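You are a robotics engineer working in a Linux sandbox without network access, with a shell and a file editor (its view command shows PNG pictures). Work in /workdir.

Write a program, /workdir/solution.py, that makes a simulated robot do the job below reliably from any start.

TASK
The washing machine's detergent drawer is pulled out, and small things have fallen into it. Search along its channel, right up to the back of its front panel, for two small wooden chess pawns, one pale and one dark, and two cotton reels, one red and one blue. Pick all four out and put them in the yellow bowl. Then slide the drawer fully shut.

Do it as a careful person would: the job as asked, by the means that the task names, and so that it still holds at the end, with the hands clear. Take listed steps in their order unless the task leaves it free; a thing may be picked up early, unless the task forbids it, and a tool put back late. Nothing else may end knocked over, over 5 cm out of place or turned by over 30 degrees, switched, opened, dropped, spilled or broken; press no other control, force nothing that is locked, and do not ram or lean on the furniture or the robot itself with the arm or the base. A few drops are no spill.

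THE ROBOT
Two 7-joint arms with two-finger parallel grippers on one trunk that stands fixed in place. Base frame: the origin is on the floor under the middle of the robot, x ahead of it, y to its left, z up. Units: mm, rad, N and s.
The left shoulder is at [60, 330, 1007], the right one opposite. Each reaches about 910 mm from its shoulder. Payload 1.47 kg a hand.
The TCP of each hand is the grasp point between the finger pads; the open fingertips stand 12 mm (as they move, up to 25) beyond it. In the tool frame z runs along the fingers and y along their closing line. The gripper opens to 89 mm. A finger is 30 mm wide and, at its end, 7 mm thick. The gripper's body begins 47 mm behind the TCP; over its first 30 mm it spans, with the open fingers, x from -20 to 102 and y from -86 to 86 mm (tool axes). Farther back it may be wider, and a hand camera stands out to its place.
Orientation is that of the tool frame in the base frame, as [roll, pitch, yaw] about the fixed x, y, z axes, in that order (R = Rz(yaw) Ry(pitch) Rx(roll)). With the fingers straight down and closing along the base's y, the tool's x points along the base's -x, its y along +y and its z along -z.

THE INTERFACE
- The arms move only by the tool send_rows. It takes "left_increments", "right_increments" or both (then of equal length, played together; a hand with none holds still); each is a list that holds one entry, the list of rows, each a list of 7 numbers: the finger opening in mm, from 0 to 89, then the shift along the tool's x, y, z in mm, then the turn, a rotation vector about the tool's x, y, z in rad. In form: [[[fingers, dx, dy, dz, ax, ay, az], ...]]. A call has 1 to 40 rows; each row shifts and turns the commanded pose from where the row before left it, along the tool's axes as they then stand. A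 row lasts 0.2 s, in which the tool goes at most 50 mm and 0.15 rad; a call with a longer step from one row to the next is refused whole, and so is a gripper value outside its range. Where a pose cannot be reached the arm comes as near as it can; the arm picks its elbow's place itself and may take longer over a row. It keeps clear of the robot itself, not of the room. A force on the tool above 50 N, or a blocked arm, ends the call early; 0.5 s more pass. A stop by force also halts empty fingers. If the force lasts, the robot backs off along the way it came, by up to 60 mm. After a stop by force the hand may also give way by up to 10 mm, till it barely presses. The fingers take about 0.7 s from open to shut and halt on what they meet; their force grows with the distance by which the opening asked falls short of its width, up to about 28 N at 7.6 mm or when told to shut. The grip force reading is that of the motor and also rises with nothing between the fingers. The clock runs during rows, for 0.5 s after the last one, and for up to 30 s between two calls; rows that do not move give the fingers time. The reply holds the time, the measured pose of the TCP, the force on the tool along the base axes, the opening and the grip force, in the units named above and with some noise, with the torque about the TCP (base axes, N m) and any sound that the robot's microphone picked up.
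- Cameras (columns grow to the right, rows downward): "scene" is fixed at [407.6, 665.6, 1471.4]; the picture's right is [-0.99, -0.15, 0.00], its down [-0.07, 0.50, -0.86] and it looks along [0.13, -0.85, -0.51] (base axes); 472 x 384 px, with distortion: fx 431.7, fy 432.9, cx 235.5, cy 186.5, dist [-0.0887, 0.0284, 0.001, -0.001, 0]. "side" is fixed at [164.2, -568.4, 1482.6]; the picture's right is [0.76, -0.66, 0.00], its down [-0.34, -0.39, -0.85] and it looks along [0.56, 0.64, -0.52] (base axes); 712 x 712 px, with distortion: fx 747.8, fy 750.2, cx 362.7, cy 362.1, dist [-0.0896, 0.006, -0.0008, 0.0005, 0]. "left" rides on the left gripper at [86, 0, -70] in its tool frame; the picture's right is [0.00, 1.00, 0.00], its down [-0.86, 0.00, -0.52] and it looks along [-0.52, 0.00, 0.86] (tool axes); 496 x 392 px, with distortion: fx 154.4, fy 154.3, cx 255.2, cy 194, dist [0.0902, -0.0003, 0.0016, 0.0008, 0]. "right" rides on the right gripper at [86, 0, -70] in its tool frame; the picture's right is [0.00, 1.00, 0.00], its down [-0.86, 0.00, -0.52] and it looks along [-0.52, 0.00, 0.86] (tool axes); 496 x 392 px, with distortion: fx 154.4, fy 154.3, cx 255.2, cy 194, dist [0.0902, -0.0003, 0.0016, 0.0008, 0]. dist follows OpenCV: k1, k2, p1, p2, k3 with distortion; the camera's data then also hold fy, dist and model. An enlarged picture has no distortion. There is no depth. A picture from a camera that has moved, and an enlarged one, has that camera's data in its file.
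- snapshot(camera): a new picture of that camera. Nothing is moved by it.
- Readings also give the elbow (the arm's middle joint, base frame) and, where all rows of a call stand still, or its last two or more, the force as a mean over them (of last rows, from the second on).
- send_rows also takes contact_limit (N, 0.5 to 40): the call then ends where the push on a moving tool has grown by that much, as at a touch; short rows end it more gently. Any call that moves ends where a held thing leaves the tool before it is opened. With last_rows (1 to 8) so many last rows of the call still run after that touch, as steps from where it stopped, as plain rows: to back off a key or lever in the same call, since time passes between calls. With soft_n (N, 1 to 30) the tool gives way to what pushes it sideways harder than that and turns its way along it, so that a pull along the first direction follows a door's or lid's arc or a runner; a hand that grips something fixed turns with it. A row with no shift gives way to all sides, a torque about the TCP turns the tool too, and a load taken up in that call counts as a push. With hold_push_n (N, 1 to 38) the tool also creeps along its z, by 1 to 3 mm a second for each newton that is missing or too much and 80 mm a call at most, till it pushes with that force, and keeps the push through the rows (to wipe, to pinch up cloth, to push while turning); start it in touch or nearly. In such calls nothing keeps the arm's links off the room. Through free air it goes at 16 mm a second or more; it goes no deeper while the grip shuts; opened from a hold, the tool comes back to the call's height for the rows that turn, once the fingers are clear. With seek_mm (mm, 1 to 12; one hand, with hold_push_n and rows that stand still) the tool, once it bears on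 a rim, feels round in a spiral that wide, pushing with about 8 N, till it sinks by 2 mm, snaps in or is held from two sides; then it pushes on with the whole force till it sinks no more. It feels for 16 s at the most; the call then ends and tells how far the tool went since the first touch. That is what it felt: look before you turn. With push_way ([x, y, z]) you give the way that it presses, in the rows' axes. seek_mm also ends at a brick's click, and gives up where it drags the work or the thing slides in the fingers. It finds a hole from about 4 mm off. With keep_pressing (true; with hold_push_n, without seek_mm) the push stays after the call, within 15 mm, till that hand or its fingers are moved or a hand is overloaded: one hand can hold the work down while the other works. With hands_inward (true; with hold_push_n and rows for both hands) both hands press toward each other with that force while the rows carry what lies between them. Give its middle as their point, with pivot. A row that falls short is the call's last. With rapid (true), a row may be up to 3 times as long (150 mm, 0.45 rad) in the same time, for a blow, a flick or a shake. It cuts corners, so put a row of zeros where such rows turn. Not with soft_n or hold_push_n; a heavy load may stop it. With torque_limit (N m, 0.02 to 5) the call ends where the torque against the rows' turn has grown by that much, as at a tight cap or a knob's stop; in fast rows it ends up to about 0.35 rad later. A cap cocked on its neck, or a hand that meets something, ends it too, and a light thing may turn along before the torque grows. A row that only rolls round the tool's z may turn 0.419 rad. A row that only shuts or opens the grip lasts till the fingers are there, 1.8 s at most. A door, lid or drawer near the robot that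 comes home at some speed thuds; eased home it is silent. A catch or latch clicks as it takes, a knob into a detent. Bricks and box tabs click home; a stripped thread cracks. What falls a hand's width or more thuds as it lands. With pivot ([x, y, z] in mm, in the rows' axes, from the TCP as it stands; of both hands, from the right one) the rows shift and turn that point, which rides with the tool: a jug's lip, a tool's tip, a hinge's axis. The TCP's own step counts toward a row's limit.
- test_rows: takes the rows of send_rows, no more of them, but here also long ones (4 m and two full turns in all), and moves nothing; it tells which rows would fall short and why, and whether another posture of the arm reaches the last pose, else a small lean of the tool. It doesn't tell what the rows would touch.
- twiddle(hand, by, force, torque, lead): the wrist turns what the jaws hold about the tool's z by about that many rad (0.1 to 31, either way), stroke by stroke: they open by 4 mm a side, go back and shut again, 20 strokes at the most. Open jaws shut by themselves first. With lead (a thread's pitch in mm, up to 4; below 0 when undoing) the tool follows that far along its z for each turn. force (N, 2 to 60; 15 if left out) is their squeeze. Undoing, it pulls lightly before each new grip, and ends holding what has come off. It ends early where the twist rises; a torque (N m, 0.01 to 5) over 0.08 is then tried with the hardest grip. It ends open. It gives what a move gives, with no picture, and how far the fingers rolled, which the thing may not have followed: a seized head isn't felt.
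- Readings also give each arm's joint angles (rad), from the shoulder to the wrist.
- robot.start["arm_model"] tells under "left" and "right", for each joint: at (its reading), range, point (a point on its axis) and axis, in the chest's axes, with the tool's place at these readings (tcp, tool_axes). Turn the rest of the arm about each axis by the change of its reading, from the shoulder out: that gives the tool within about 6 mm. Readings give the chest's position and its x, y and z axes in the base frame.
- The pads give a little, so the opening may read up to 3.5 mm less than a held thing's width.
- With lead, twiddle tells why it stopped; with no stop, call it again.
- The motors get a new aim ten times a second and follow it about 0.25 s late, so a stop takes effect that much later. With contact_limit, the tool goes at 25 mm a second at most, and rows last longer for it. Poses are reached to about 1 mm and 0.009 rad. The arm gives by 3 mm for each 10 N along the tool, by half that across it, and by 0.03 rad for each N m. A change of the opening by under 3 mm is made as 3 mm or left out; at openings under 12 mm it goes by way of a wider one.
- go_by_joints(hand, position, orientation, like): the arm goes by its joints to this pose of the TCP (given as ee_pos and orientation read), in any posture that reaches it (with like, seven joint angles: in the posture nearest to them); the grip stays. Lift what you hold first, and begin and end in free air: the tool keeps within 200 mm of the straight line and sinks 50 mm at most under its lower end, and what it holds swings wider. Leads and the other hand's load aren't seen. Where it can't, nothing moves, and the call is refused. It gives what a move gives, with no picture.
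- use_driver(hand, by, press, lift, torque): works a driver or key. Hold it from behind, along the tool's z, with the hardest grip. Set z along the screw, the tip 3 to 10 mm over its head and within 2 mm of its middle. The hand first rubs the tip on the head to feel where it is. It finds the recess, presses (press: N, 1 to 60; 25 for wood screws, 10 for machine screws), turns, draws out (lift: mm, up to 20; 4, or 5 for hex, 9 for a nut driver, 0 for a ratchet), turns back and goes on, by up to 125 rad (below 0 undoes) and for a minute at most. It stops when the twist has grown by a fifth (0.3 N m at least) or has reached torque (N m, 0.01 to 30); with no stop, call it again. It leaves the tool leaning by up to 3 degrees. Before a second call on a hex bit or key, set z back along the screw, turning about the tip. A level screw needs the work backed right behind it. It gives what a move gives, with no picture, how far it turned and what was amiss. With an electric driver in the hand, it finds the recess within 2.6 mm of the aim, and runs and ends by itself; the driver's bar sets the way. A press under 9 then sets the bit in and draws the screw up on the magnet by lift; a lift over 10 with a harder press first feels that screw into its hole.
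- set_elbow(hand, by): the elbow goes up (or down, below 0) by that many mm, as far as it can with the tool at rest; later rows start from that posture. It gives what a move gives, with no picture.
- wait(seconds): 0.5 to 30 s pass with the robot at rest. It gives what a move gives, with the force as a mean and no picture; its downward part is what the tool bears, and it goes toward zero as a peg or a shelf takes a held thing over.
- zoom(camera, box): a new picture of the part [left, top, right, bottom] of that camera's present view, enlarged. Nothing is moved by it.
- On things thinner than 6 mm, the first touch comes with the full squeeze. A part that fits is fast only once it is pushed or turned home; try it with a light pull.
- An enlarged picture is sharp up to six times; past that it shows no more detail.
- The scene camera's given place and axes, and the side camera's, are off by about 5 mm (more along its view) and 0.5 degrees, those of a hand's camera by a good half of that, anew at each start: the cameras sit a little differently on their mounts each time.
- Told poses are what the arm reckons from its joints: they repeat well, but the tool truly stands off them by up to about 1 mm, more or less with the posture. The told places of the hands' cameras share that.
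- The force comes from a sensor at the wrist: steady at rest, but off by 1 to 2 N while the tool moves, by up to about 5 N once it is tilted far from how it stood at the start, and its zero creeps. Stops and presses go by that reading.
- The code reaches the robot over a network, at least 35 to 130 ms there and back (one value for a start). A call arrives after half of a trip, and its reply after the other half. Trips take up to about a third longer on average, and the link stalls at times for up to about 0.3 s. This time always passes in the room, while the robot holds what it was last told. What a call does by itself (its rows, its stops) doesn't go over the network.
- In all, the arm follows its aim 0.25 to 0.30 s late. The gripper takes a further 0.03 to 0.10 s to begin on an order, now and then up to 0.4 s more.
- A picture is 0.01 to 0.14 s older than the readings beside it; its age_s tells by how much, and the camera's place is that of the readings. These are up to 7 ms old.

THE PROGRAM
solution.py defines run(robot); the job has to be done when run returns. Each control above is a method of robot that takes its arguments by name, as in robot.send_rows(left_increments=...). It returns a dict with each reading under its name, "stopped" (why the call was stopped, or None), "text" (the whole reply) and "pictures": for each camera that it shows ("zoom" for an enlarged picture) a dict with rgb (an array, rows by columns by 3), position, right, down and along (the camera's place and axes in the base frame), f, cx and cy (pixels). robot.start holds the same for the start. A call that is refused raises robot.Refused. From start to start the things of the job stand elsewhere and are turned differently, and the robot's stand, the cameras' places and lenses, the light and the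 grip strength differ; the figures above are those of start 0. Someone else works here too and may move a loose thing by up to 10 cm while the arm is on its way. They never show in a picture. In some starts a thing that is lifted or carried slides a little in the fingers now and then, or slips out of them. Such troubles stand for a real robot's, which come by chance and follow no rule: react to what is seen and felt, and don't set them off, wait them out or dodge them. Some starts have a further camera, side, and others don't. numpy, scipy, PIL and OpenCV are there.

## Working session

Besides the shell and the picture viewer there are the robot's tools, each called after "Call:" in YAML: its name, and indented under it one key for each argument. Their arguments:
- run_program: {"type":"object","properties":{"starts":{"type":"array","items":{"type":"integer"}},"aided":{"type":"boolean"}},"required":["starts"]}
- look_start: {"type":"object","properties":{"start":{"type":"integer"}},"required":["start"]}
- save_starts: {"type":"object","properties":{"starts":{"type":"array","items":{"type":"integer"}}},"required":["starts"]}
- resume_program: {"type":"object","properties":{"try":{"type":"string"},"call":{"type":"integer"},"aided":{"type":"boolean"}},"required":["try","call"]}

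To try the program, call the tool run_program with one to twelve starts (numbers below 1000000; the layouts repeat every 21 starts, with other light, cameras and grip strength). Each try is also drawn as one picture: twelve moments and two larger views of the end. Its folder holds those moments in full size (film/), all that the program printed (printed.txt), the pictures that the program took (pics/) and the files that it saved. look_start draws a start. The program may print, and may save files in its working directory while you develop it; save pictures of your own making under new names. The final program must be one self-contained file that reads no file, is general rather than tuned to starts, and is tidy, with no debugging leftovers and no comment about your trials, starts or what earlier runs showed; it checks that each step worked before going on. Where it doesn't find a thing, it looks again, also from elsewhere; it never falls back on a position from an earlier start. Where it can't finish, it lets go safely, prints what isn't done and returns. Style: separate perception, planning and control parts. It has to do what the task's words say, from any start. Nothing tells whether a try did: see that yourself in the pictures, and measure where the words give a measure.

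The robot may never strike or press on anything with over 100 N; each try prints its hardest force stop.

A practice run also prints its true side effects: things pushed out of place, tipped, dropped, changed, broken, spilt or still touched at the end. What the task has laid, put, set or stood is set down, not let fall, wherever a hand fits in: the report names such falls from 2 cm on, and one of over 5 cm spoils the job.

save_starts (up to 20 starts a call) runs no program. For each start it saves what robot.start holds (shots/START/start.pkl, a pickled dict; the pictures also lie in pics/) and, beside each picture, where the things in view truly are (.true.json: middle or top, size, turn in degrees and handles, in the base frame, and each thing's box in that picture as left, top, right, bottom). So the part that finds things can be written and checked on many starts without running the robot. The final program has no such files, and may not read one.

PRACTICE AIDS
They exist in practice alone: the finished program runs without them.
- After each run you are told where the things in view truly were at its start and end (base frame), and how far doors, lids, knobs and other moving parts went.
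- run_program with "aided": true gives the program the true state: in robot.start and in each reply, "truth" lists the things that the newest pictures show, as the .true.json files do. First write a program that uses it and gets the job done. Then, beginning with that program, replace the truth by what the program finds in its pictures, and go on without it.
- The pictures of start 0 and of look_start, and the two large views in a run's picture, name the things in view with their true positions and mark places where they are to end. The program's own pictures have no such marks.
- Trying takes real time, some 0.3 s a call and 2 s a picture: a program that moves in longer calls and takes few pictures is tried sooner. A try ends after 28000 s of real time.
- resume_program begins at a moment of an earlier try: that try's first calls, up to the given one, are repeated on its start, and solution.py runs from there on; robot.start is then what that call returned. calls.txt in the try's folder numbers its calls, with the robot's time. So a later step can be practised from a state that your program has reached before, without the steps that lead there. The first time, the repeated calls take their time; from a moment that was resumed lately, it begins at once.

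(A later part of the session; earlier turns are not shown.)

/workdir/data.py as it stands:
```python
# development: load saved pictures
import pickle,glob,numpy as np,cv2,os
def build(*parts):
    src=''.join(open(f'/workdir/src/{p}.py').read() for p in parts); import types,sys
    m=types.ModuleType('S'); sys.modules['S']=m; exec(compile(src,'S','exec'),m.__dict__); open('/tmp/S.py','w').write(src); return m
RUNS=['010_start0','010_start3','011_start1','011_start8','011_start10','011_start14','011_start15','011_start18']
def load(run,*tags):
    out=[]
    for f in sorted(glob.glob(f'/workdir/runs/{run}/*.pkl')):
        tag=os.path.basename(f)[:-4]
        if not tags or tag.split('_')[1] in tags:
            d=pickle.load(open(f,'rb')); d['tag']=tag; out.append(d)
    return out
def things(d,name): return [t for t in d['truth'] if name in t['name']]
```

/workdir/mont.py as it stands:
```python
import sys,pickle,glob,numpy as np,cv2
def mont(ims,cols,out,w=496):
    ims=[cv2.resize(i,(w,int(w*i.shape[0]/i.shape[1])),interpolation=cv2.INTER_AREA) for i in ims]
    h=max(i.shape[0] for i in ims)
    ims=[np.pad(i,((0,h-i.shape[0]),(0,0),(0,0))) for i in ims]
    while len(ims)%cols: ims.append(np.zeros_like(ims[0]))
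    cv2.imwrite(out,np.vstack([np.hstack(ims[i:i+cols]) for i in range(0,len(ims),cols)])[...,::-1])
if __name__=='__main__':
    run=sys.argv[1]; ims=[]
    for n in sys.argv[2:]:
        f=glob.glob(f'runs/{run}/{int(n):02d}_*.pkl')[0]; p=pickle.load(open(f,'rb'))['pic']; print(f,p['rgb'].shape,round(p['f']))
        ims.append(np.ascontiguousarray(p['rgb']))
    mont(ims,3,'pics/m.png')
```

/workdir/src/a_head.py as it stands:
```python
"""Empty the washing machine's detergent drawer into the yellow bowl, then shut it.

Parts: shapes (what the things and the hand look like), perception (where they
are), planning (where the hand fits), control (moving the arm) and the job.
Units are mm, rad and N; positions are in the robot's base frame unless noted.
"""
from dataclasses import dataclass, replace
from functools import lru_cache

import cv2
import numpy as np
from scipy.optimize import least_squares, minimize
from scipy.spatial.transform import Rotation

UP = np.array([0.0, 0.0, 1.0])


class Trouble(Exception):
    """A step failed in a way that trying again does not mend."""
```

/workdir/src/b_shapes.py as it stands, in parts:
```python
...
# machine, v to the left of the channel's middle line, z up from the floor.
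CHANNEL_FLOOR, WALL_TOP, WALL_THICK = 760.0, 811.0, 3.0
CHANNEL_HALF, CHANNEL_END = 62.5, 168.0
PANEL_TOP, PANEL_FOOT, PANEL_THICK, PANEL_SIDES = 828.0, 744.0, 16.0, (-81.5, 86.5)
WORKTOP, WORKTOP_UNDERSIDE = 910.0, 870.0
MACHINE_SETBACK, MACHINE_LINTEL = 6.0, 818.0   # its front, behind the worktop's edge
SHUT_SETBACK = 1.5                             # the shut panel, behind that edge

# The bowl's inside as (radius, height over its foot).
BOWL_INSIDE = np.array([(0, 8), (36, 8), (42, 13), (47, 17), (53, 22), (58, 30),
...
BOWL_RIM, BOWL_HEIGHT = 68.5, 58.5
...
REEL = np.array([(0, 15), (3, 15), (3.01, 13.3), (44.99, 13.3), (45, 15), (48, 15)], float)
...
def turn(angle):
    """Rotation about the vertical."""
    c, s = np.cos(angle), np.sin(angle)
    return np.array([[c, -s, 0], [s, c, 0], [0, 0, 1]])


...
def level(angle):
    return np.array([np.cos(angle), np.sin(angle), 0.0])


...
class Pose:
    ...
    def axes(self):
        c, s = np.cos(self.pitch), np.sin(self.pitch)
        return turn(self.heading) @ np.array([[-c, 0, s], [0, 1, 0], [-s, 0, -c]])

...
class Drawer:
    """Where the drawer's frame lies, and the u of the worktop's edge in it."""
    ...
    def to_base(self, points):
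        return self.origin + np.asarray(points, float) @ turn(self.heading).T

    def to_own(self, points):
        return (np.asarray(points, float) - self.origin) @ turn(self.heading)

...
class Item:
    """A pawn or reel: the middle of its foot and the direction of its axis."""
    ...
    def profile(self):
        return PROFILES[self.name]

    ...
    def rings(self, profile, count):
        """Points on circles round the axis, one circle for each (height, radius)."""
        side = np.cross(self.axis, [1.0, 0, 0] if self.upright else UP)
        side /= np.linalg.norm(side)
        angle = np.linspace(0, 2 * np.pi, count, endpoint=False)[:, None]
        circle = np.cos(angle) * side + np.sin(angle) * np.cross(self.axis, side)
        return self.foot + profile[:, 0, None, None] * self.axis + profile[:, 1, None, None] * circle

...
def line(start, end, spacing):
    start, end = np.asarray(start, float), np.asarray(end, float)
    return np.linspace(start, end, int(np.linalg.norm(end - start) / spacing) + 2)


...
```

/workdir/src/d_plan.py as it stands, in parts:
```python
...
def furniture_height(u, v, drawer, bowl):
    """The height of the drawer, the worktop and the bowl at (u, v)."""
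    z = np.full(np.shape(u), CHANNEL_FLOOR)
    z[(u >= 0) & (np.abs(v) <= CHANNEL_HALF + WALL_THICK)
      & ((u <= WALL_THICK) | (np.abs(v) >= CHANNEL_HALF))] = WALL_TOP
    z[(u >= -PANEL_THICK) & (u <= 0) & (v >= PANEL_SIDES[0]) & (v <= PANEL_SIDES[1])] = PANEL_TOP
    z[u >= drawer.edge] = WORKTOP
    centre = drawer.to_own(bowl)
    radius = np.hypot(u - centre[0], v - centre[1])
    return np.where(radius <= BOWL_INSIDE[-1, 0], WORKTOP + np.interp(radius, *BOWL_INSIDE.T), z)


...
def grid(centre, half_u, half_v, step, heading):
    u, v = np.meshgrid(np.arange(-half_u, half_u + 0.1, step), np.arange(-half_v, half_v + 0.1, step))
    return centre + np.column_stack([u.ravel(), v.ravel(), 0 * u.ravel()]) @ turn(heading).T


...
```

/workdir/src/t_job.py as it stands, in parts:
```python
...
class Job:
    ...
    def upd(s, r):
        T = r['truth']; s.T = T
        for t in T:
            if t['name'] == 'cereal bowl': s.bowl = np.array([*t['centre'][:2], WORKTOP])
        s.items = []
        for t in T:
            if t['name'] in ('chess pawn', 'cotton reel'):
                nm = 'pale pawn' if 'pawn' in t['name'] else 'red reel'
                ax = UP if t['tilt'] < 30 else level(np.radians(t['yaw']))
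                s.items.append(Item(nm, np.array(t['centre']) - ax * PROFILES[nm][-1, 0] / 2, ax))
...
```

View /workdir/pics/m.png

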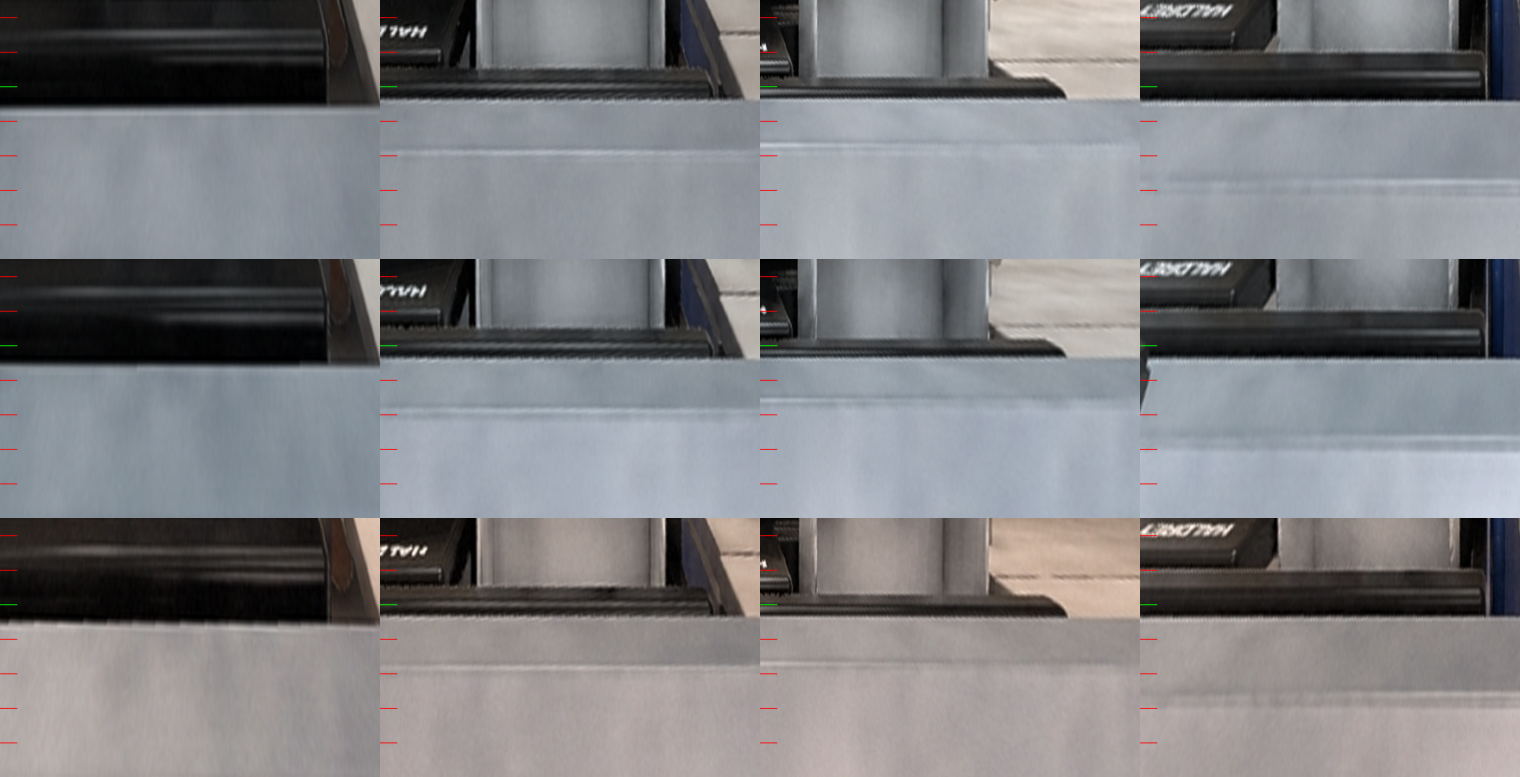

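```bash
cd /workdir && python - <<'E'
s=open('src/b_shapes.py').read()
a=s.index("CHANNEL_FLOOR, WALL_TOP"); b=s.index("# The bowl's inside")
s=s[:a]+'''CHANNEL_FLOOR, WALL_TOP, WALL_THICK = 760.0, 811.0, 3.0
CHANNEL_HALF, CHANNEL_START, CHANNEL_END = 62.0, 5.0, 168.0
PANEL_TOP, PANEL_THICK, PANEL_SIDES = 828.0, 16.5, (-81.5, 86.5)
WORKTOP, WORKTOP_UNDERSIDE = 910.0, 870.0
LINTEL, LINTEL_SETBACK = 836.0, 3.5     # the machine's front over the channel, behind the worktop's edge
SHUT_SETBACK = 1.0                      # the front of the shut panel, behind that edge

'''+s[b:]
open('src/b_shapes.py','w').write(s)
s=open('src/d_plan.py').read()
s=s.replace("(u <= WALL_THICK)","(u <= CHANNEL_START)")
open('src/d_plan.py','w').write(s)
E
cat > src/c1_see.py <<'E'
# =============================================================================
# Perception
# =============================================================================

class View:
    """An undistorted picture and the place of its camera."""

    def __init__(self, picture):
        self.rgb = np.asarray(picture["rgb"], np.float32)
        self.focal, self.centre = picture["f"], np.array([picture["cx"], picture["cy"]])
        self.told_position = np.array(picture["position"], float)
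        self.told_axes = np.column_stack([picture["right"], picture["down"], picture["along"]])
        self.correct(np.zeros(6))

    def correct(self, mount_error):
        """Allow for the camera's shift and turn on its mount, both in its own axes."""
        self.position = self.told_position + self.told_axes @ mount_error[:3]
        self.axes = self.told_axes @ Rotation.from_rotvec(mount_error[3:]).as_matrix()
        return self

    def project(self, points):
        local = (points - self.position) @ self.axes
        return local[..., :2] / np.maximum(local[..., 2:], 1e-3) * self.focal + self.centre

    def rays(self, pixels):
        flat = (pixels - self.centre) / self.focal
        rays = flat @ self.axes[:, :2].T + self.axes[:, 2]
        return rays / np.linalg.norm(rays, axis=-1, keepdims=True)

    def at_height(self, rays, z):
        return self.position + rays * (z - self.position[2]) / rays[..., 2:]

    def sample(self, channel, points, outside=0.0):
        """The values of a picture-sized array where a 2-D array of points is seen."""
        pixels = np.clip(self.project(points), -9, 9999).astype(np.float32)
        return cv2.remap(channel, pixels, None, cv2.INTER_LINEAR, borderValue=(outside,) * 3)


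def plane(centre, z, half, step, heading=0.0):
    """A square level grid of points; its rows run along the heading."""
    count = round(half / step)
    u, v = np.meshgrid(*[np.arange(-count, count + 1) * step] * 2, indexing="ij")
    return np.dstack([u, v, 0 * u]) @ turn(heading).T + (centre[0], centre[1], z)


def radii(half, step):
    return np.linalg.norm(plane((0, 0), 0, half, step), axis=2)


def disc(radius):
    return (radii(radius, 1) <= radius + 0.3).astype(np.uint8)


def peaks(score, points, least, apart):
    """The points at which a score peaks, the best first and placed between the grid's lines."""
    found = []
    score = np.pad(score[1:-1, 1:-1], 1, constant_values=-np.inf)
    rows, columns = np.nonzero((score >= cv2.dilate(score, disc(apart))) & (score > least))
    for i, j in sorted(zip(rows, columns), key=lambda cell: -score[cell]):
        point = points[i, j].copy()
        for (a, b, c), step in ((score[i - 1:i + 2, j], points[1, 0]), (score[i, j - 1:j + 2], points[0, 1])):
            if np.isfinite(a + c) and a + c < 2 * b:
                point += (step - points[0, 0]) * (a - c) / (a - 2 * b + c) / 2
        found.append(point)
    return found


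def find_reel_tops(view, centre, half, step=0.5):
    """The white ends, with their dark holes, of reels that stand in the channel."""
    points = plane(centre, CHANNEL_FLOOR + REEL[-1, 0], half + 18, step)
    whiteness = view.sample(view.rgb.min(axis=2), points)
    radius = radii(18, step)

    def mean_within(inner, outer):
        ring = (np.clip((radius - inner) / step + 0.5, 0, 1)
                * np.clip((outer - radius) / step + 0.5, 0, 1)).astype(np.float32)
        return cv2.filter2D(whiteness, -1, ring / ring.sum())

    face = mean_within(4.5, 14) + 20
    hole, outline = 1 - (mean_within(-1, 3) + 20) / face, 1 - (mean_within(15.5, 18) + 20) / face
    turns = [np.sqrt(np.maximum(x, 0)) for x in (hole, outline)]
    score = turns[0] * turns[1] * np.minimum(face / np.percentile(whiteness, 97), 1)
    return peaks(score, points, 0.25, round(12 / step))[:2]


def calibrate(views, tops):
    """The mount's error under which all views agree on where the reels' tops are."""
    sightings = [(view, k, view.project(point))
                 for view in views for point in find_reel_tops(view, np.mean(tops, axis=0), 75)
                 for k, top in enumerate(tops) if np.linalg.norm(point - top) < 18]

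    def errors(x):
        places = tops + np.insert(x[6:].reshape(-1, 2), 2, 0, axis=1)
        misses = [view.correct(x[:6]).at_height(view.rays(pixel), places[k, 2]) - places[k]
                  for view, k, pixel in sightings]
        return np.concatenate([x[:3] / 3, x[3:6] / 0.0055, x[6:] / 10, *(m[:2] / 0.2 for m in misses)])

    x = np.zeros(6 + 2 * len(tops))
    for scale in (30, 2):
        x = least_squares(errors, x, loss="cauchy", f_scale=scale, x_scale="jac").x
    agreeing = np.sum(np.linalg.norm(errors(x)[len(x):].reshape(-1, 2), axis=1) < 4)
    return x[:6] if agreeing >= len(views) else None


def wall_tops():
    """The middle lines of the channel's three walls, as far as they show from above."""
    v, u = CHANNEL_HALF + 1.7, CHANNEL_START - 0.8
    return [line((8, -v, 0), (68, -v, 0), 1), line((8, v, 0), (68, v, 0), 1), line((u, -55, 0), (u, 55, 0), 1)]


def find_drawer(views, centre, headings):
    """The drawer, found by the bright thin tops of its walls, or None."""
    def bright_lines(step):
        points = plane(centre, WALL_TOP, 150, step)
        maps = [cv2.morphologyEx(np.log(view.sample(view.rgb.mean(axis=2), points) + 20),
                                 cv2.MORPH_TOPHAT, disc(round(3 / step))) for view in views]
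        return points, np.mean(np.minimum(maps, 0.5), axis=0)

    points, coarse = bright_lines(1.0)
    coarse = cv2.GaussianBlur(np.minimum(coarse, 0.15), (0, 0), 1.0)
    best = (0.0,)
    for heading in headings:
        score = 1.0
        for wall in wall_tops():
            stencil = np.zeros((201, 201), np.float32)
            np.add.at(stencil, tuple(np.rint(wall @ turn(heading).T + 100).astype(int).T[:2]), 1 / len(wall))
            score = score * cv2.filter2D(coarse, -1, stencil, borderType=cv2.BORDER_CONSTANT)
        if score.max() > best[0]:
            best = (score.max(), *points.reshape(-1, 3)[score.argmax(), :2], heading * 50)
    if best[0] ** (1 / 3) < 0.04:
        return None

    points, fine = bright_lines(0.4)
    fine, walls = cv2.GaussianBlur(fine, (0, 0), 1.2), np.vstack(wall_tops())

    def darkness(x):
        cells = (walls @ turn(x[2] / 50).T + (x[0], x[1], 0) - points[0, 0])[:, :2] / 0.4
        return -map_coordinates(fine, cells.T, order=1).mean()

    x = minimize(darkness, best[1:], method="Nelder-Mead",
                 options={"initial_simplex": best[1:] + np.eye(4, 3), "xatol": 0.01}).x
    origin, heading = np.array([x[0], x[1], 0.0]), x[2] / 50
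    return Drawer(origin, heading, find_worktop_edge(views, origin, heading))


def find_worktop_edge(views, origin, heading):
    """The u at which the worktop's pale edge begins, over the machine's black front."""
    u, v = np.meshgrid(np.arange(10, 150, 0.25), np.arange(-50, 51, 2.0), indexing="ij")
    points = origin + np.dstack([u, v, WORKTOP_UNDERSIDE + 0 * u]) @ turn(heading).T
    rises = [np.gradient(gaussian_filter1d(np.median(view.sample(view.rgb.min(axis=2), points), axis=1), 3))
             for view in views]
    return float(u[np.median(rises, axis=0).argmax(), 0]) - 0.5


E
sed -i 's/^from scipy.optimize import/from scipy.ndimage import gaussian_filter1d, map_coordinates\nfrom scipy.optimize import/' src/a_head.py
cat > t1.py <<'E'
from data import *
import time
S=build('a_head','b_shapes','c1_see'); ref=pickle.load(open('refcal.pkl','rb')); out={}
for run in RUNS:
    D=load(run)[:6]; V=[S.View(d['pic']) for d in D]; t0=time.time()
    reels=np.array([t['centre'] for t in things(D[0],'reel')])
    tops=np.array(S.find_reel_tops(V[1],reels[0],110))
    d0=S.find_drawer(V[1:2],tops.mean(0),np.radians(np.arange(-90,91,1.5))); t1=time.time()
    c=S.calibrate(V[1:],tops); t2=time.time()
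    for v in V: v.correct(c)
    d=S.find_drawer(V[1:],d0.to_base([40,0,0]),d0.heading+np.radians(np.arange(-3,3.1,1))); t3=time.time()
    d2=S.find_drawer(V[4:],d0.to_base([40,0,0]),d0.heading+np.radians(np.arange(-3,3.1,1)))
    R=reels+np.c_[ref[run][6:].reshape(2,2),[0,0]]
    tp=np.array(S.find_reel_tops(V[4],reels.mean(0),60))
    print(run,np.round(c*[1,1,1,300,300,300]-ref[run][:6],1),'hd %.2f %.2f'%(np.degrees(d.heading),np.degrees(d2.heading)),d.edge,d2.edge,np.round(d.to_own(d2.origin)[:2],1),np.round(d.to_own(R)[:,:2].ravel(),1),np.round(d.to_own(tp)[:,:2].ravel(),1),np.round([t1-t0,t2-t1,t3-t2],1))
    out[run]=(c,d.origin,d.heading,d.edge)
pickle.dump(out,open('cal.pkl','wb'))
E
python t1.py
```

```text
010_start0 [ 0.   0.5 -0.1  0.3 -0.  -0. ] hd 83.84 83.65 134.25 33.25 [-0.  -0.7] [37.6 -6.7 97.7 -6.7] [97.8 -6.6 37.7 -6.6] [2.1 0.3 0.4]
010_start3 [-0.3  0.2 -0.2  0.   0.3 -1. ] hd 87.92 87.63 83.25 33.75 [ 0.1 -0.7] [ 37.7  -6.6 104.7 -17.2] [104.7 -16.8  37.8  -6.6] [2.2 0.3 0.4]
011_start1 [-0.2  0.1  0.4 -0.1  0.1  0. ] hd 89.16 89.06 82.25 33.25 [ 0.1 -0.8] [37.6 -6.6 97.6 -6.5] [97.7 -6.6 37.7 -6.6] [2.1 0.3 0.4]
011_start8 [-0.3  0.2 -0.3  0.1  0.2 -0.3] hd 86.54 86.43 135.0 33.5 [-0.1 -0.9] [37.8 -6.8 97.9 -7.1] [97.9 -7.1 37.7 -6.9] [2.1 0.3 0.4]
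011_start10 [ 0.1  0.8 -0.6  0.5  0.  -0.1] hd 41.64 41.76 113.25 112.75 [ 0.5 -0. ] [ 74.8 -30.2  75.   29.8] [ 74.8  30.1  74.6 -30.1] [2.2 0.3 0.4]
011_start14 [-0.3  0.6 -0.8  0.4  0.3 -0.3] hd 88.98 88.77 13.75 33.25 [ 0.  -0.9] [37.6 -6.8 97.6 -7. ] [37.6 -6.8 97.7 -6.9] [2.  0.3 0.4]
011_start15 [-0.2  0.   0.  -0.1  0.2 -0.8] hd 0.47 0.44 113.25 112.75 [0.4 0.1] [ 74.6 -30.1  74.8  30. ] [ 74.7  30.   74.7 -30.1] [2.  0.3 0.4]
011_start18 [ 0.1  0.4 -0.1  0.2 -0.1 -0.4] hd -1.31 -1.26 113.25 113.0 [0.4 0. ] [ 82.9 -46.6  74.9  30. ] [ 83.1 -46.3  75.1  29.9] [2.1 0.3 0.4]
```

```bash
cd /workdir && python - <<'E'
s=open('src/c1_see.py').read()
a=s.index("def wall_tops():")
s=s[:a]+'''def find_worktop_edge(views, centre):
    """The worktop's pale edge over the machine's black front: (heading square to it, a point on it)."""
    def steepest(headings, step):
        found = []
        for heading in headings:
            points = plane(centre, WORKTOP_UNDERSIDE, 130, step, heading)[:, ::4]
            rises = [np.nan_to_num(np.gradient(view.sample(view.pale, points, np.nan), axis=0)) for view in views]
            rise = gaussian_filter1d(np.mean(rises, axis=(0, 2)), 1.5)
            found.append((rise.max(), heading, points[rise.argmax()].mean(axis=0)))
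        return max(found, key=lambda f: f[0])[1:]

    heading, _ = steepest(np.radians(np.arange(-90, 91, 1.0)), 1.0)
    heading, point = steepest(heading + np.radians(np.arange(-1, 1.01, 0.1)), 0.4)
    return heading, point - 0.5 * level(heading)


def find_drawer(views, centre, heading, edge_point, step=0.5):
    """The drawer, found by the bright thin tops of its three walls, or None."""
    points = plane(centre, WALL_TOP, 150, step, heading)
    lines = np.mean([cv2.morphologyEx(np.log(view.sample(view.pale, points) + 20), cv2.MORPH_TOPHAT,
                                      disc(round(3 / step))).clip(0, 0.5) for view in views], axis=0)
    lines = cv2.GaussianBlur(lines, (0, 0), 0.6 / step)
    side, front, reach = CHANNEL_HALF + 1.5, CHANNEL_START - 1, round(70 / step)
    score = 1.0
    for wall in (line((8, -side), (68, -side), step), line((8, side), (68, side), step),
                 line((front, -55), (front, 55), step)):
        stencil = np.zeros((2 * reach + 1,) * 2, np.float32)
        stencil[tuple(np.rint(wall / step + reach).astype(int).T)] = 1
        score = score * np.cbrt(cv2.filter2D(lines, -1, stencil / stencil.sum(), borderType=cv2.BORDER_CONSTANT))
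    for origin in peaks(score, points, 0.07, 10):
        edge = (edge_point - origin) @ level(heading)
        if 40 < edge < 125:
            return Drawer(origin * (1, 1, 0), heading, edge)
    return None


def rim_score(view, points, step):
    """How well a yellow ring with a pale inside fits round each point of a level grid."""
    red, green, blue = np.moveaxis(view.rgb + 8, 2, 0)
    yellow = np.clip(((np.minimum(red, 1.15 * green) - blue) / np.maximum(red, green) - 0.25) / 0.3, 0, 1)
    pale = (1 - yellow) * np.clip(view.pale / np.percentile(view.pale, 70), 0, 1)
    yellow, pale = (view.sample(channel.astype(np.float32), points) for channel in (yellow, pale))
    score = np.zeros(points.shape[:2], np.float32)
    for angle in np.linspace(0, 2 * np.pi, 72, endpoint=False):
        def at(channel, radius):
            u, v, _ = level(angle) * radius / step
            return cv2.warpAffine(channel, np.array([[1, 0, -v], [0, 1, -u]]), channel.shape[::-1])
        score += at(yellow, BOWL_RIM + 0.5) * at(pale, BOWL_RIM - 3.5) / 72
    return score


def find_bowl(views, centre, half, step):
    """The middle of the bowl's foot, from the view that shows its rim best, or None."""
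    points = plane(centre, WORKTOP + BOWL_HEIGHT, half + BOWL_RIM + 3, step)
    score = max((rim_score(view, points, step) for view in views), key=np.max)
    found = peaks(cv2.GaussianBlur(score, (0, 0), 1.0), points, 0.25, 5)
    return found[0] - BOWL_HEIGHT * UP if found else None


'''
s=s.replace('''        self.focal, self.centre''','''        self.pale = self.rgb.min(axis=2)
        self.focal, self.centre''').replace("view.sample(view.rgb.min(axis=2), points)","view.sample(view.pale, points)")
open('src/c1_see.py','w').write(s)
E
sed -i 's/gaussian_filter1d, map_coordinates/gaussian_filter1d/' src/a_head.py
cat > t1.py <<'E'
from data import *
import time
S=build('a_head','b_shapes','c1_see'); ref=pickle.load(open('refcal.pkl','rb')); out={}
for run in RUNS:
    D=load(run)[:6]; V=[S.View(d['pic']) for d in D]; t0=time.time()
    reels=np.array([t['centre'] for t in things(D[0],'reel')])
    tops=np.array(S.find_reel_tops(V[1],reels[0],110))
    d0=S.find_drawer(V[1:2],tops.mean(0),*S.find_worktop_edge(V[1:2],tops.mean(0))); t1=time.time()
    c=S.calibrate(V[1:],tops); t2=time.time()
    for v in V: v.correct(c)
    e=S.find_worktop_edge(V[1:4],tops.mean(0))
    d=S.find_drawer(V[1:],d0.to_base([40,0,0]),*e); t3=time.time()
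    d2=S.find_drawer(V[4:],d0.to_base([40,0,0]),*e)
    R=reels+np.c_[ref[run][6:].reshape(2,2),[0,0]]
    print(run,'hd %.2f %.2f'%(np.degrees(d0.heading),np.degrees(d.heading)),np.round([d0.edge,d.edge,d2.edge],1),np.round(d.to_own(d2.origin)[:2],1),np.round(d.to_own(R)[:,:2].ravel(),1),np.round([t1-t0,t2-t1,t3-t2],1))
    out[run]=(c,d.origin,d.heading,d.edge)
    errs=[]
    for b in load(run,'hover','bowl'):
        v=S.View(b['pic']).correct(c); B=np.array(things(b,'bowl')[0]['centre']); t0=time.time()
        f=S.find_bowl([v],B+[5,5,0],30,.5); sc=S.rim_score(v,S.plane(B,968.5,80,.5),.5).max()
        errs.append(f"{b['tag'][3]}{np.round((f-B)[:2],1).tolist() if f is not None else None}{sc:.2f}")
    print('    ',*errs[:7],round(time.time()-t0,1))
pickle.dump(out,open('cal.pkl','wb'))
E
python t1.py
```

```text
010_start0 hd -6.20 -6.30 [111.8 112.8 112.5] [0.3 0. ] [ 74.6 -30.1  74.4  29.9] [0.7 0.3 1.1]
     h[-2.2, -0.5]0.54 b[-0.4, -0.4]0.87 b[-0.8, -0.4]0.80 h[-1.8, -0.5]0.58 b[-0.2, -0.5]0.79 b[-0.7, -0.5]0.72 h[-1.9, -0.2]0.47 0.1
010_start3 hd -2.50 -2.20 [112.2 112.2 112. ] [0.3 0.1] [ 74.3 -30.1  84.8  36.9] [0.6 0.3 1. ]
     h[-0.6, 1.0]0.58 b[0.6, 0.2]0.57 b[0.7, -0.1]0.67 h[-0.5, 1.0]0.54 b[0.4, 0.3]0.58 b[0.9, -0.4]0.66 h[-0.2, 0.8]0.54 0.1
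011_start1 hd -1.00 -0.90 [112.7 112.5 112.1] [0.4 0. ] [ 74.4 -30.1  74.3  29.9] [0.6 0.3 1.1]
     h[-0.9, -0.2]0.68 b[0.5, 0.7]0.68 b[-0.3, 0.6]0.76 h[-2.5, 0.5]0.67 b[0.1, 0.9]0.70 b[-0.5, 0.4]0.80 h[-2.7, 0.3]0.62 0.1
011_start8 hd -3.40 -3.70 [111.1 112.7 112.2] [ 0.5 -0. ] [ 74.6 -30.   74.6  30.2] [0.6 0.3 1. ]
     h[-1.6, 2.6]0.40 b[1.2, -1.7]0.42 b[-3.3, -0.3]0.51 h[0.1, 2.8]0.36 b[1.0, -2.0]0.43 b[1.3, -1.1]0.51 h[-0.7, 3.0]0.37 0.1
011_start10 hd 42.10 41.40 [113.9 113.  112.4] [0.5 0.1] [ 74.7 -30.   74.7  30. ] [0.6 0.3 1. ]
     h[-1.7, -0.2]0.62 b[-0.6, 0.2]0.80 b[-0.5, -0.1]0.75 h[-1.7, -0.4]0.67 b[-1.1, 0.1]0.81 b[-1.0, -0.0]0.74 h[-2.2, -0.6]0.63 0.1
011_start14 hd -1.30 -1.10 [111.6 112.9 112.5] [0.4 0.1] [ 74.6 -30.1  74.7  29.9] [0.6 0.3 1. ]
     h[-1.1, -0.6]0.75 b[-0.6, -0.4]0.96 b[-0.9, -0.3]0.97 h[-1.0, -0.6]0.74 b[-0.4, -0.3]0.91 b[-1.0, -0.7]0.96 h[-0.5, -0.5]0.84 0.1
011_start15 hd 0.50 0.30 [114.7 112.8 112.4] [0.4 0.1] [ 74.5 -30.   74.5  30.1] [0.6 0.3 1. ]
     h[-1.7, -0.3]0.65 b[1.1, -0.1]0.59 b[-0.6, -0.3]0.76 h[-1.8, -0.0]0.46 b[1.7, -0.5]0.59 b[-0.7, -0.4]0.74 h[-1.7, 0.0]0.41 0.1
011_start18 hd -1.30 -1.30 [111.4 112.7 112.3] [0.4 0. ] [ 82.7 -46.6  74.7  30. ] [0.6 0.3 1. ]
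     h[-0.9, -0.9]0.70 b[0.3, -0.3]0.81 b[-0.1, -0.3]0.84 h[-0.5, -1.0]0.69 b[0.3, -0.5]0.84 b[-0.0, -0.5]0.83 h[-0.7, -0.8]0.60 0.1
```

```bash
cd /workdir && cat > t2.py <<'E'
from data import *
S=build('a_head','b_shapes','c1_see'); cal=pickle.load(open('cal.pkl','rb'))
import matplotlib
E
python t2.py 2>&1 | tail -1; cat > t2.py <<'E'
from data import *
from mont import mont
S=build('a_head','b_shapes','c1_see'); cal=pickle.load(open('cal.pkl','rb'))
ims=[]
for run in RUNS:
    c,o,h,e=cal[run]; d=S.Drawer(o,h,e); row=[]
    D=load(run)
    v=S.View(D[1]['pic']).correct(c); grey=np.median(v.sample(v.rgb,S.plane(d.to_base([55,0,0]),790,40,1,h)).reshape(-1,3),0); gain=grey.mean()/grey
    for b in D:
        v=S.View(b['pic']).correct(c)
        for t in things(b,'reel'):
            if t['tilt']<3:
                P=S.plane(t['centre'],t['centre'][2]+24,7,2); px=np.median(v.sample(v.rgb,P).reshape(-1,3),0)*gain
                if px.min()>100: row.append(f"{b['tag'][3]}{px.astype(int).tolist()}".replace(' ','')); break
    print(run,grey,*row[:3],*row[6:11])
    for b in (D[4],[b for b in D if 'bowl' in b['tag']][-1]):
        ims.append(np.clip(b['pic']['rgb']*gain,0,255).astype('u1'))
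mont(ims,4,'pics/m.png',400)
E
python t2.py
```

```text
ModuleNotFoundError: No module named 'matplotlib'
010_start0 [121.83008 125.40625 129.35547] c[198,197,191] c[205,204,198] c[211,209,203] t[201,199,193] t[211,209,204] b[256,251,243] b[262,255,247] t[197,195,190]
010_start3 [128.875   136.4375  145.04688] c[184,182,178] c[213,211,205] c[206,204,198] t[212,210,205] t[229,227,221] h[151,149,146] b[202,199,194] b[211,207,202]
011_start1 [108.84375  106.78516  106.600586] c[158,158,155] c[177,177,173] c[161,161,158] t[169,169,166] t[166,165,162]
011_start8 [145.32227 144.06543 146.20312] c[201,198,193] c[219,218,212] c[212,210,204] t[221,218,213] t[208,206,200]
011_start10 [143.05273 132.21484 127.     ] c[226,224,218] c[212,211,205] c[207,205,200] t[223,222,217] t[210,209,205]
011_start14 [146.96875 150.25    150.79688] c[219,217,212] c[224,223,218] c[217,216,211] h[183,180,177] b[234,231,226] b[258,252,252] t[220,218,214] t[239,237,233]
011_start15 [126.15234 127.375   129.09375] c[199,199,194] c[202,201,197] c[229,228,223] t[218,218,213] t[217,216,212]
011_start18 [138.11523 141.40625 143.8125 ] c[187,187,183] c[208,208,204] c[185,185,181] h[223,222,217] b[242,242,237] b[228,228,224] t[187,188,184] t[191,191,187]
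```

View /workdir/pics/m.png

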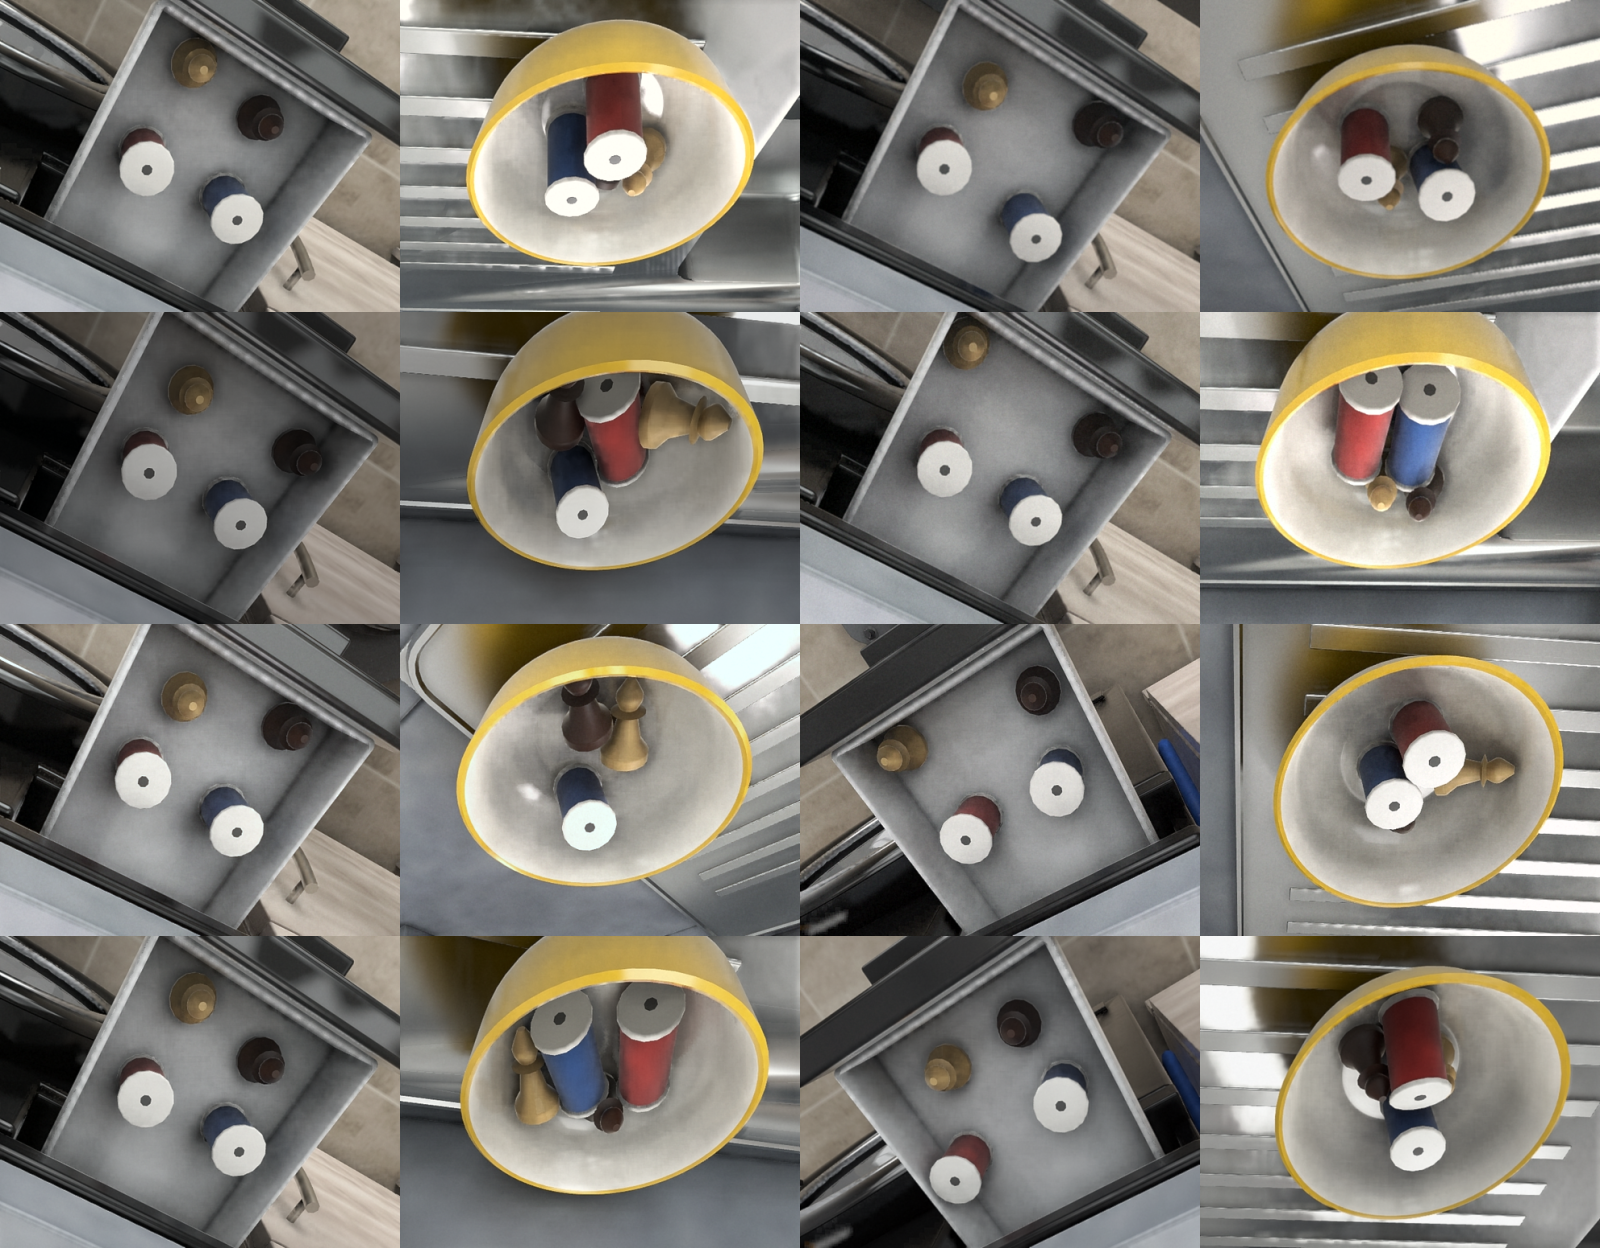

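```bash
cd /workdir && cat > t2.py <<'E'
from data import *
from mont import mont
S=build('a_head','b_shapes','c1_see'); cal=pickle.load(open('cal.pkl','rb'))
P={k:[] for k in ('pale','dark','red','blue','tray','bowlall')}
def sil(v,it,prof):
    m=np.zeros(v.rgb.shape[:2],'u1'); R=v.project(it.rings(prof,32))
    for a,b in zip(R,R[1:]): cv2.fillConvexPoly(m,cv2.convexHull(np.vstack([a,b]).round().astype('i4')),1)
    return m
for run in RUNS:
    c,o,h,e=cal[run]; d=S.Drawer(o,h,e); D=load(run)
    v=S.View(D[1]['pic']).correct(c); grey=np.median(v.sample(v.rgb,S.plane(d.to_base([55,0,0]),790,40,1,h)).reshape(-1,3),0); gain=grey.mean()/grey
    for b in D[4:6]:
        v=S.View(b['pic']).correct(c); rgb=cv2.GaussianBlur(v.rgb*gain.astype('f4'),(0,0),.8)
        reg=np.zeros(rgb.shape[:2],'u1'); cv2.fillConvexPoly(reg,v.project(d.to_base([[6,-61,811],[6,61,811],[108,61,811],[108,-61,811]])).round().astype('i4'),1)
        rgb=rgb/np.median(rgb[reg>0].mean(1)); allm=np.zeros_like(reg)
        for t in things(b,'pawn')+things(b,'reel'):
            side=d.to_own(t['centre'])[1]<0; reel='reel' in t['name']
            it=S.Item('red reel' if reel else 'pale pawn',np.array([*t['centre'][:2],760]),S.UP); m=sil(v,it,it.profile); allm|=m
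            if reel: m=sil(v,it,it.profile[2:4])&~sil(v,it,it.profile[4:])
            m=cv2.erode(m,S.disc(3))&reg
            P[[['dark','pale'],['blue','red']][reel][int(side)]].append(rgb[m>0])
        P['tray'].append(rgb[(reg>0)&(cv2.dilate(allm,S.disc(4))==0)][::7])
    for b in [b for b in D if 'bowl' in b['tag']][-2:]:
        v=S.View(b['pic']).correct(c); rgb=cv2.GaussianBlur(v.rgb*gain.astype('f4'),(0,0),.8); B=np.array([*things(b,'bowl')[0]['centre'][:2],968.5])
        reg=np.zeros(rgb.shape[:2],'u1'); cv2.fillConvexPoly(reg,v.project(B+62*np.array([S.level(a) for a in np.arange(0,6.28,.1)])).round().astype('i4'),1)
        rgb=rgb/np.percentile(rgb[reg>0].mean(1),60); P['bowlall'].append(rgb[reg>0][::3])
cols=dict(tray=(160,160,160),bowlall=(255,255,255),pale=(255,220,0),dark=(0,255,0),red=(255,0,0),blue=(60,120,255))
def chart(keys,fx,fy,xr,yr):
    im=np.zeros((520,520,3))
    for k in keys:
        p=np.vstack(P[k])+.03; H=np.histogram2d(fy(p),fx(p),260,[yr,xr])[0][::-1]; H=np.log1p(H)/np.log1p(H.max()); im=np.maximum(im,cv2.resize(H,(520,520),interpolation=0)[...,None]**.6*cols[k])
    im=im.astype('u1')
    for x in np.arange(-2,2,.25):
        X=int((x-xr[0])/(xr[1]-xr[0])*520); Y=int(520-(x-yr[0])/(yr[1]-yr[0])*520)
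        cv2.putText(im,f'{x:g}',(X,512),0,.4,(0,255,255)); cv2.line(im,(X,490),(X,520),(0,255,255)); cv2.putText(im,f'{x:g}',(2,Y),0,.4,(0,255,255)); cv2.line(im,(0,Y),(40,Y),(0,255,255))
    return im
rg=lambda p:np.log(p[:,0]/p[:,1]); gb=lambda p:np.log(p[:,1]/p[:,2]); br=lambda p:p.max(1)
A=['tray','pale','dark','red','blue']
mont([chart(A,rg,gb,(-1,1.6),(-1,1.4)),chart(A,rg,br,(-1,1.6),(0,1.6)),chart(A,gb,br,(-1,1.4),(0,1.6)),chart(['bowlall'],rg,gb,(-1,1.6),(-1,1.4)),chart(['bowlall'],rg,br,(-1,1.6),(0,1.6)),chart(['bowlall'],gb,br,(-1,1.4),(0,1.6))],3,'pics/m.png',520)
E
python t2.py
```

```text
(no output)
```

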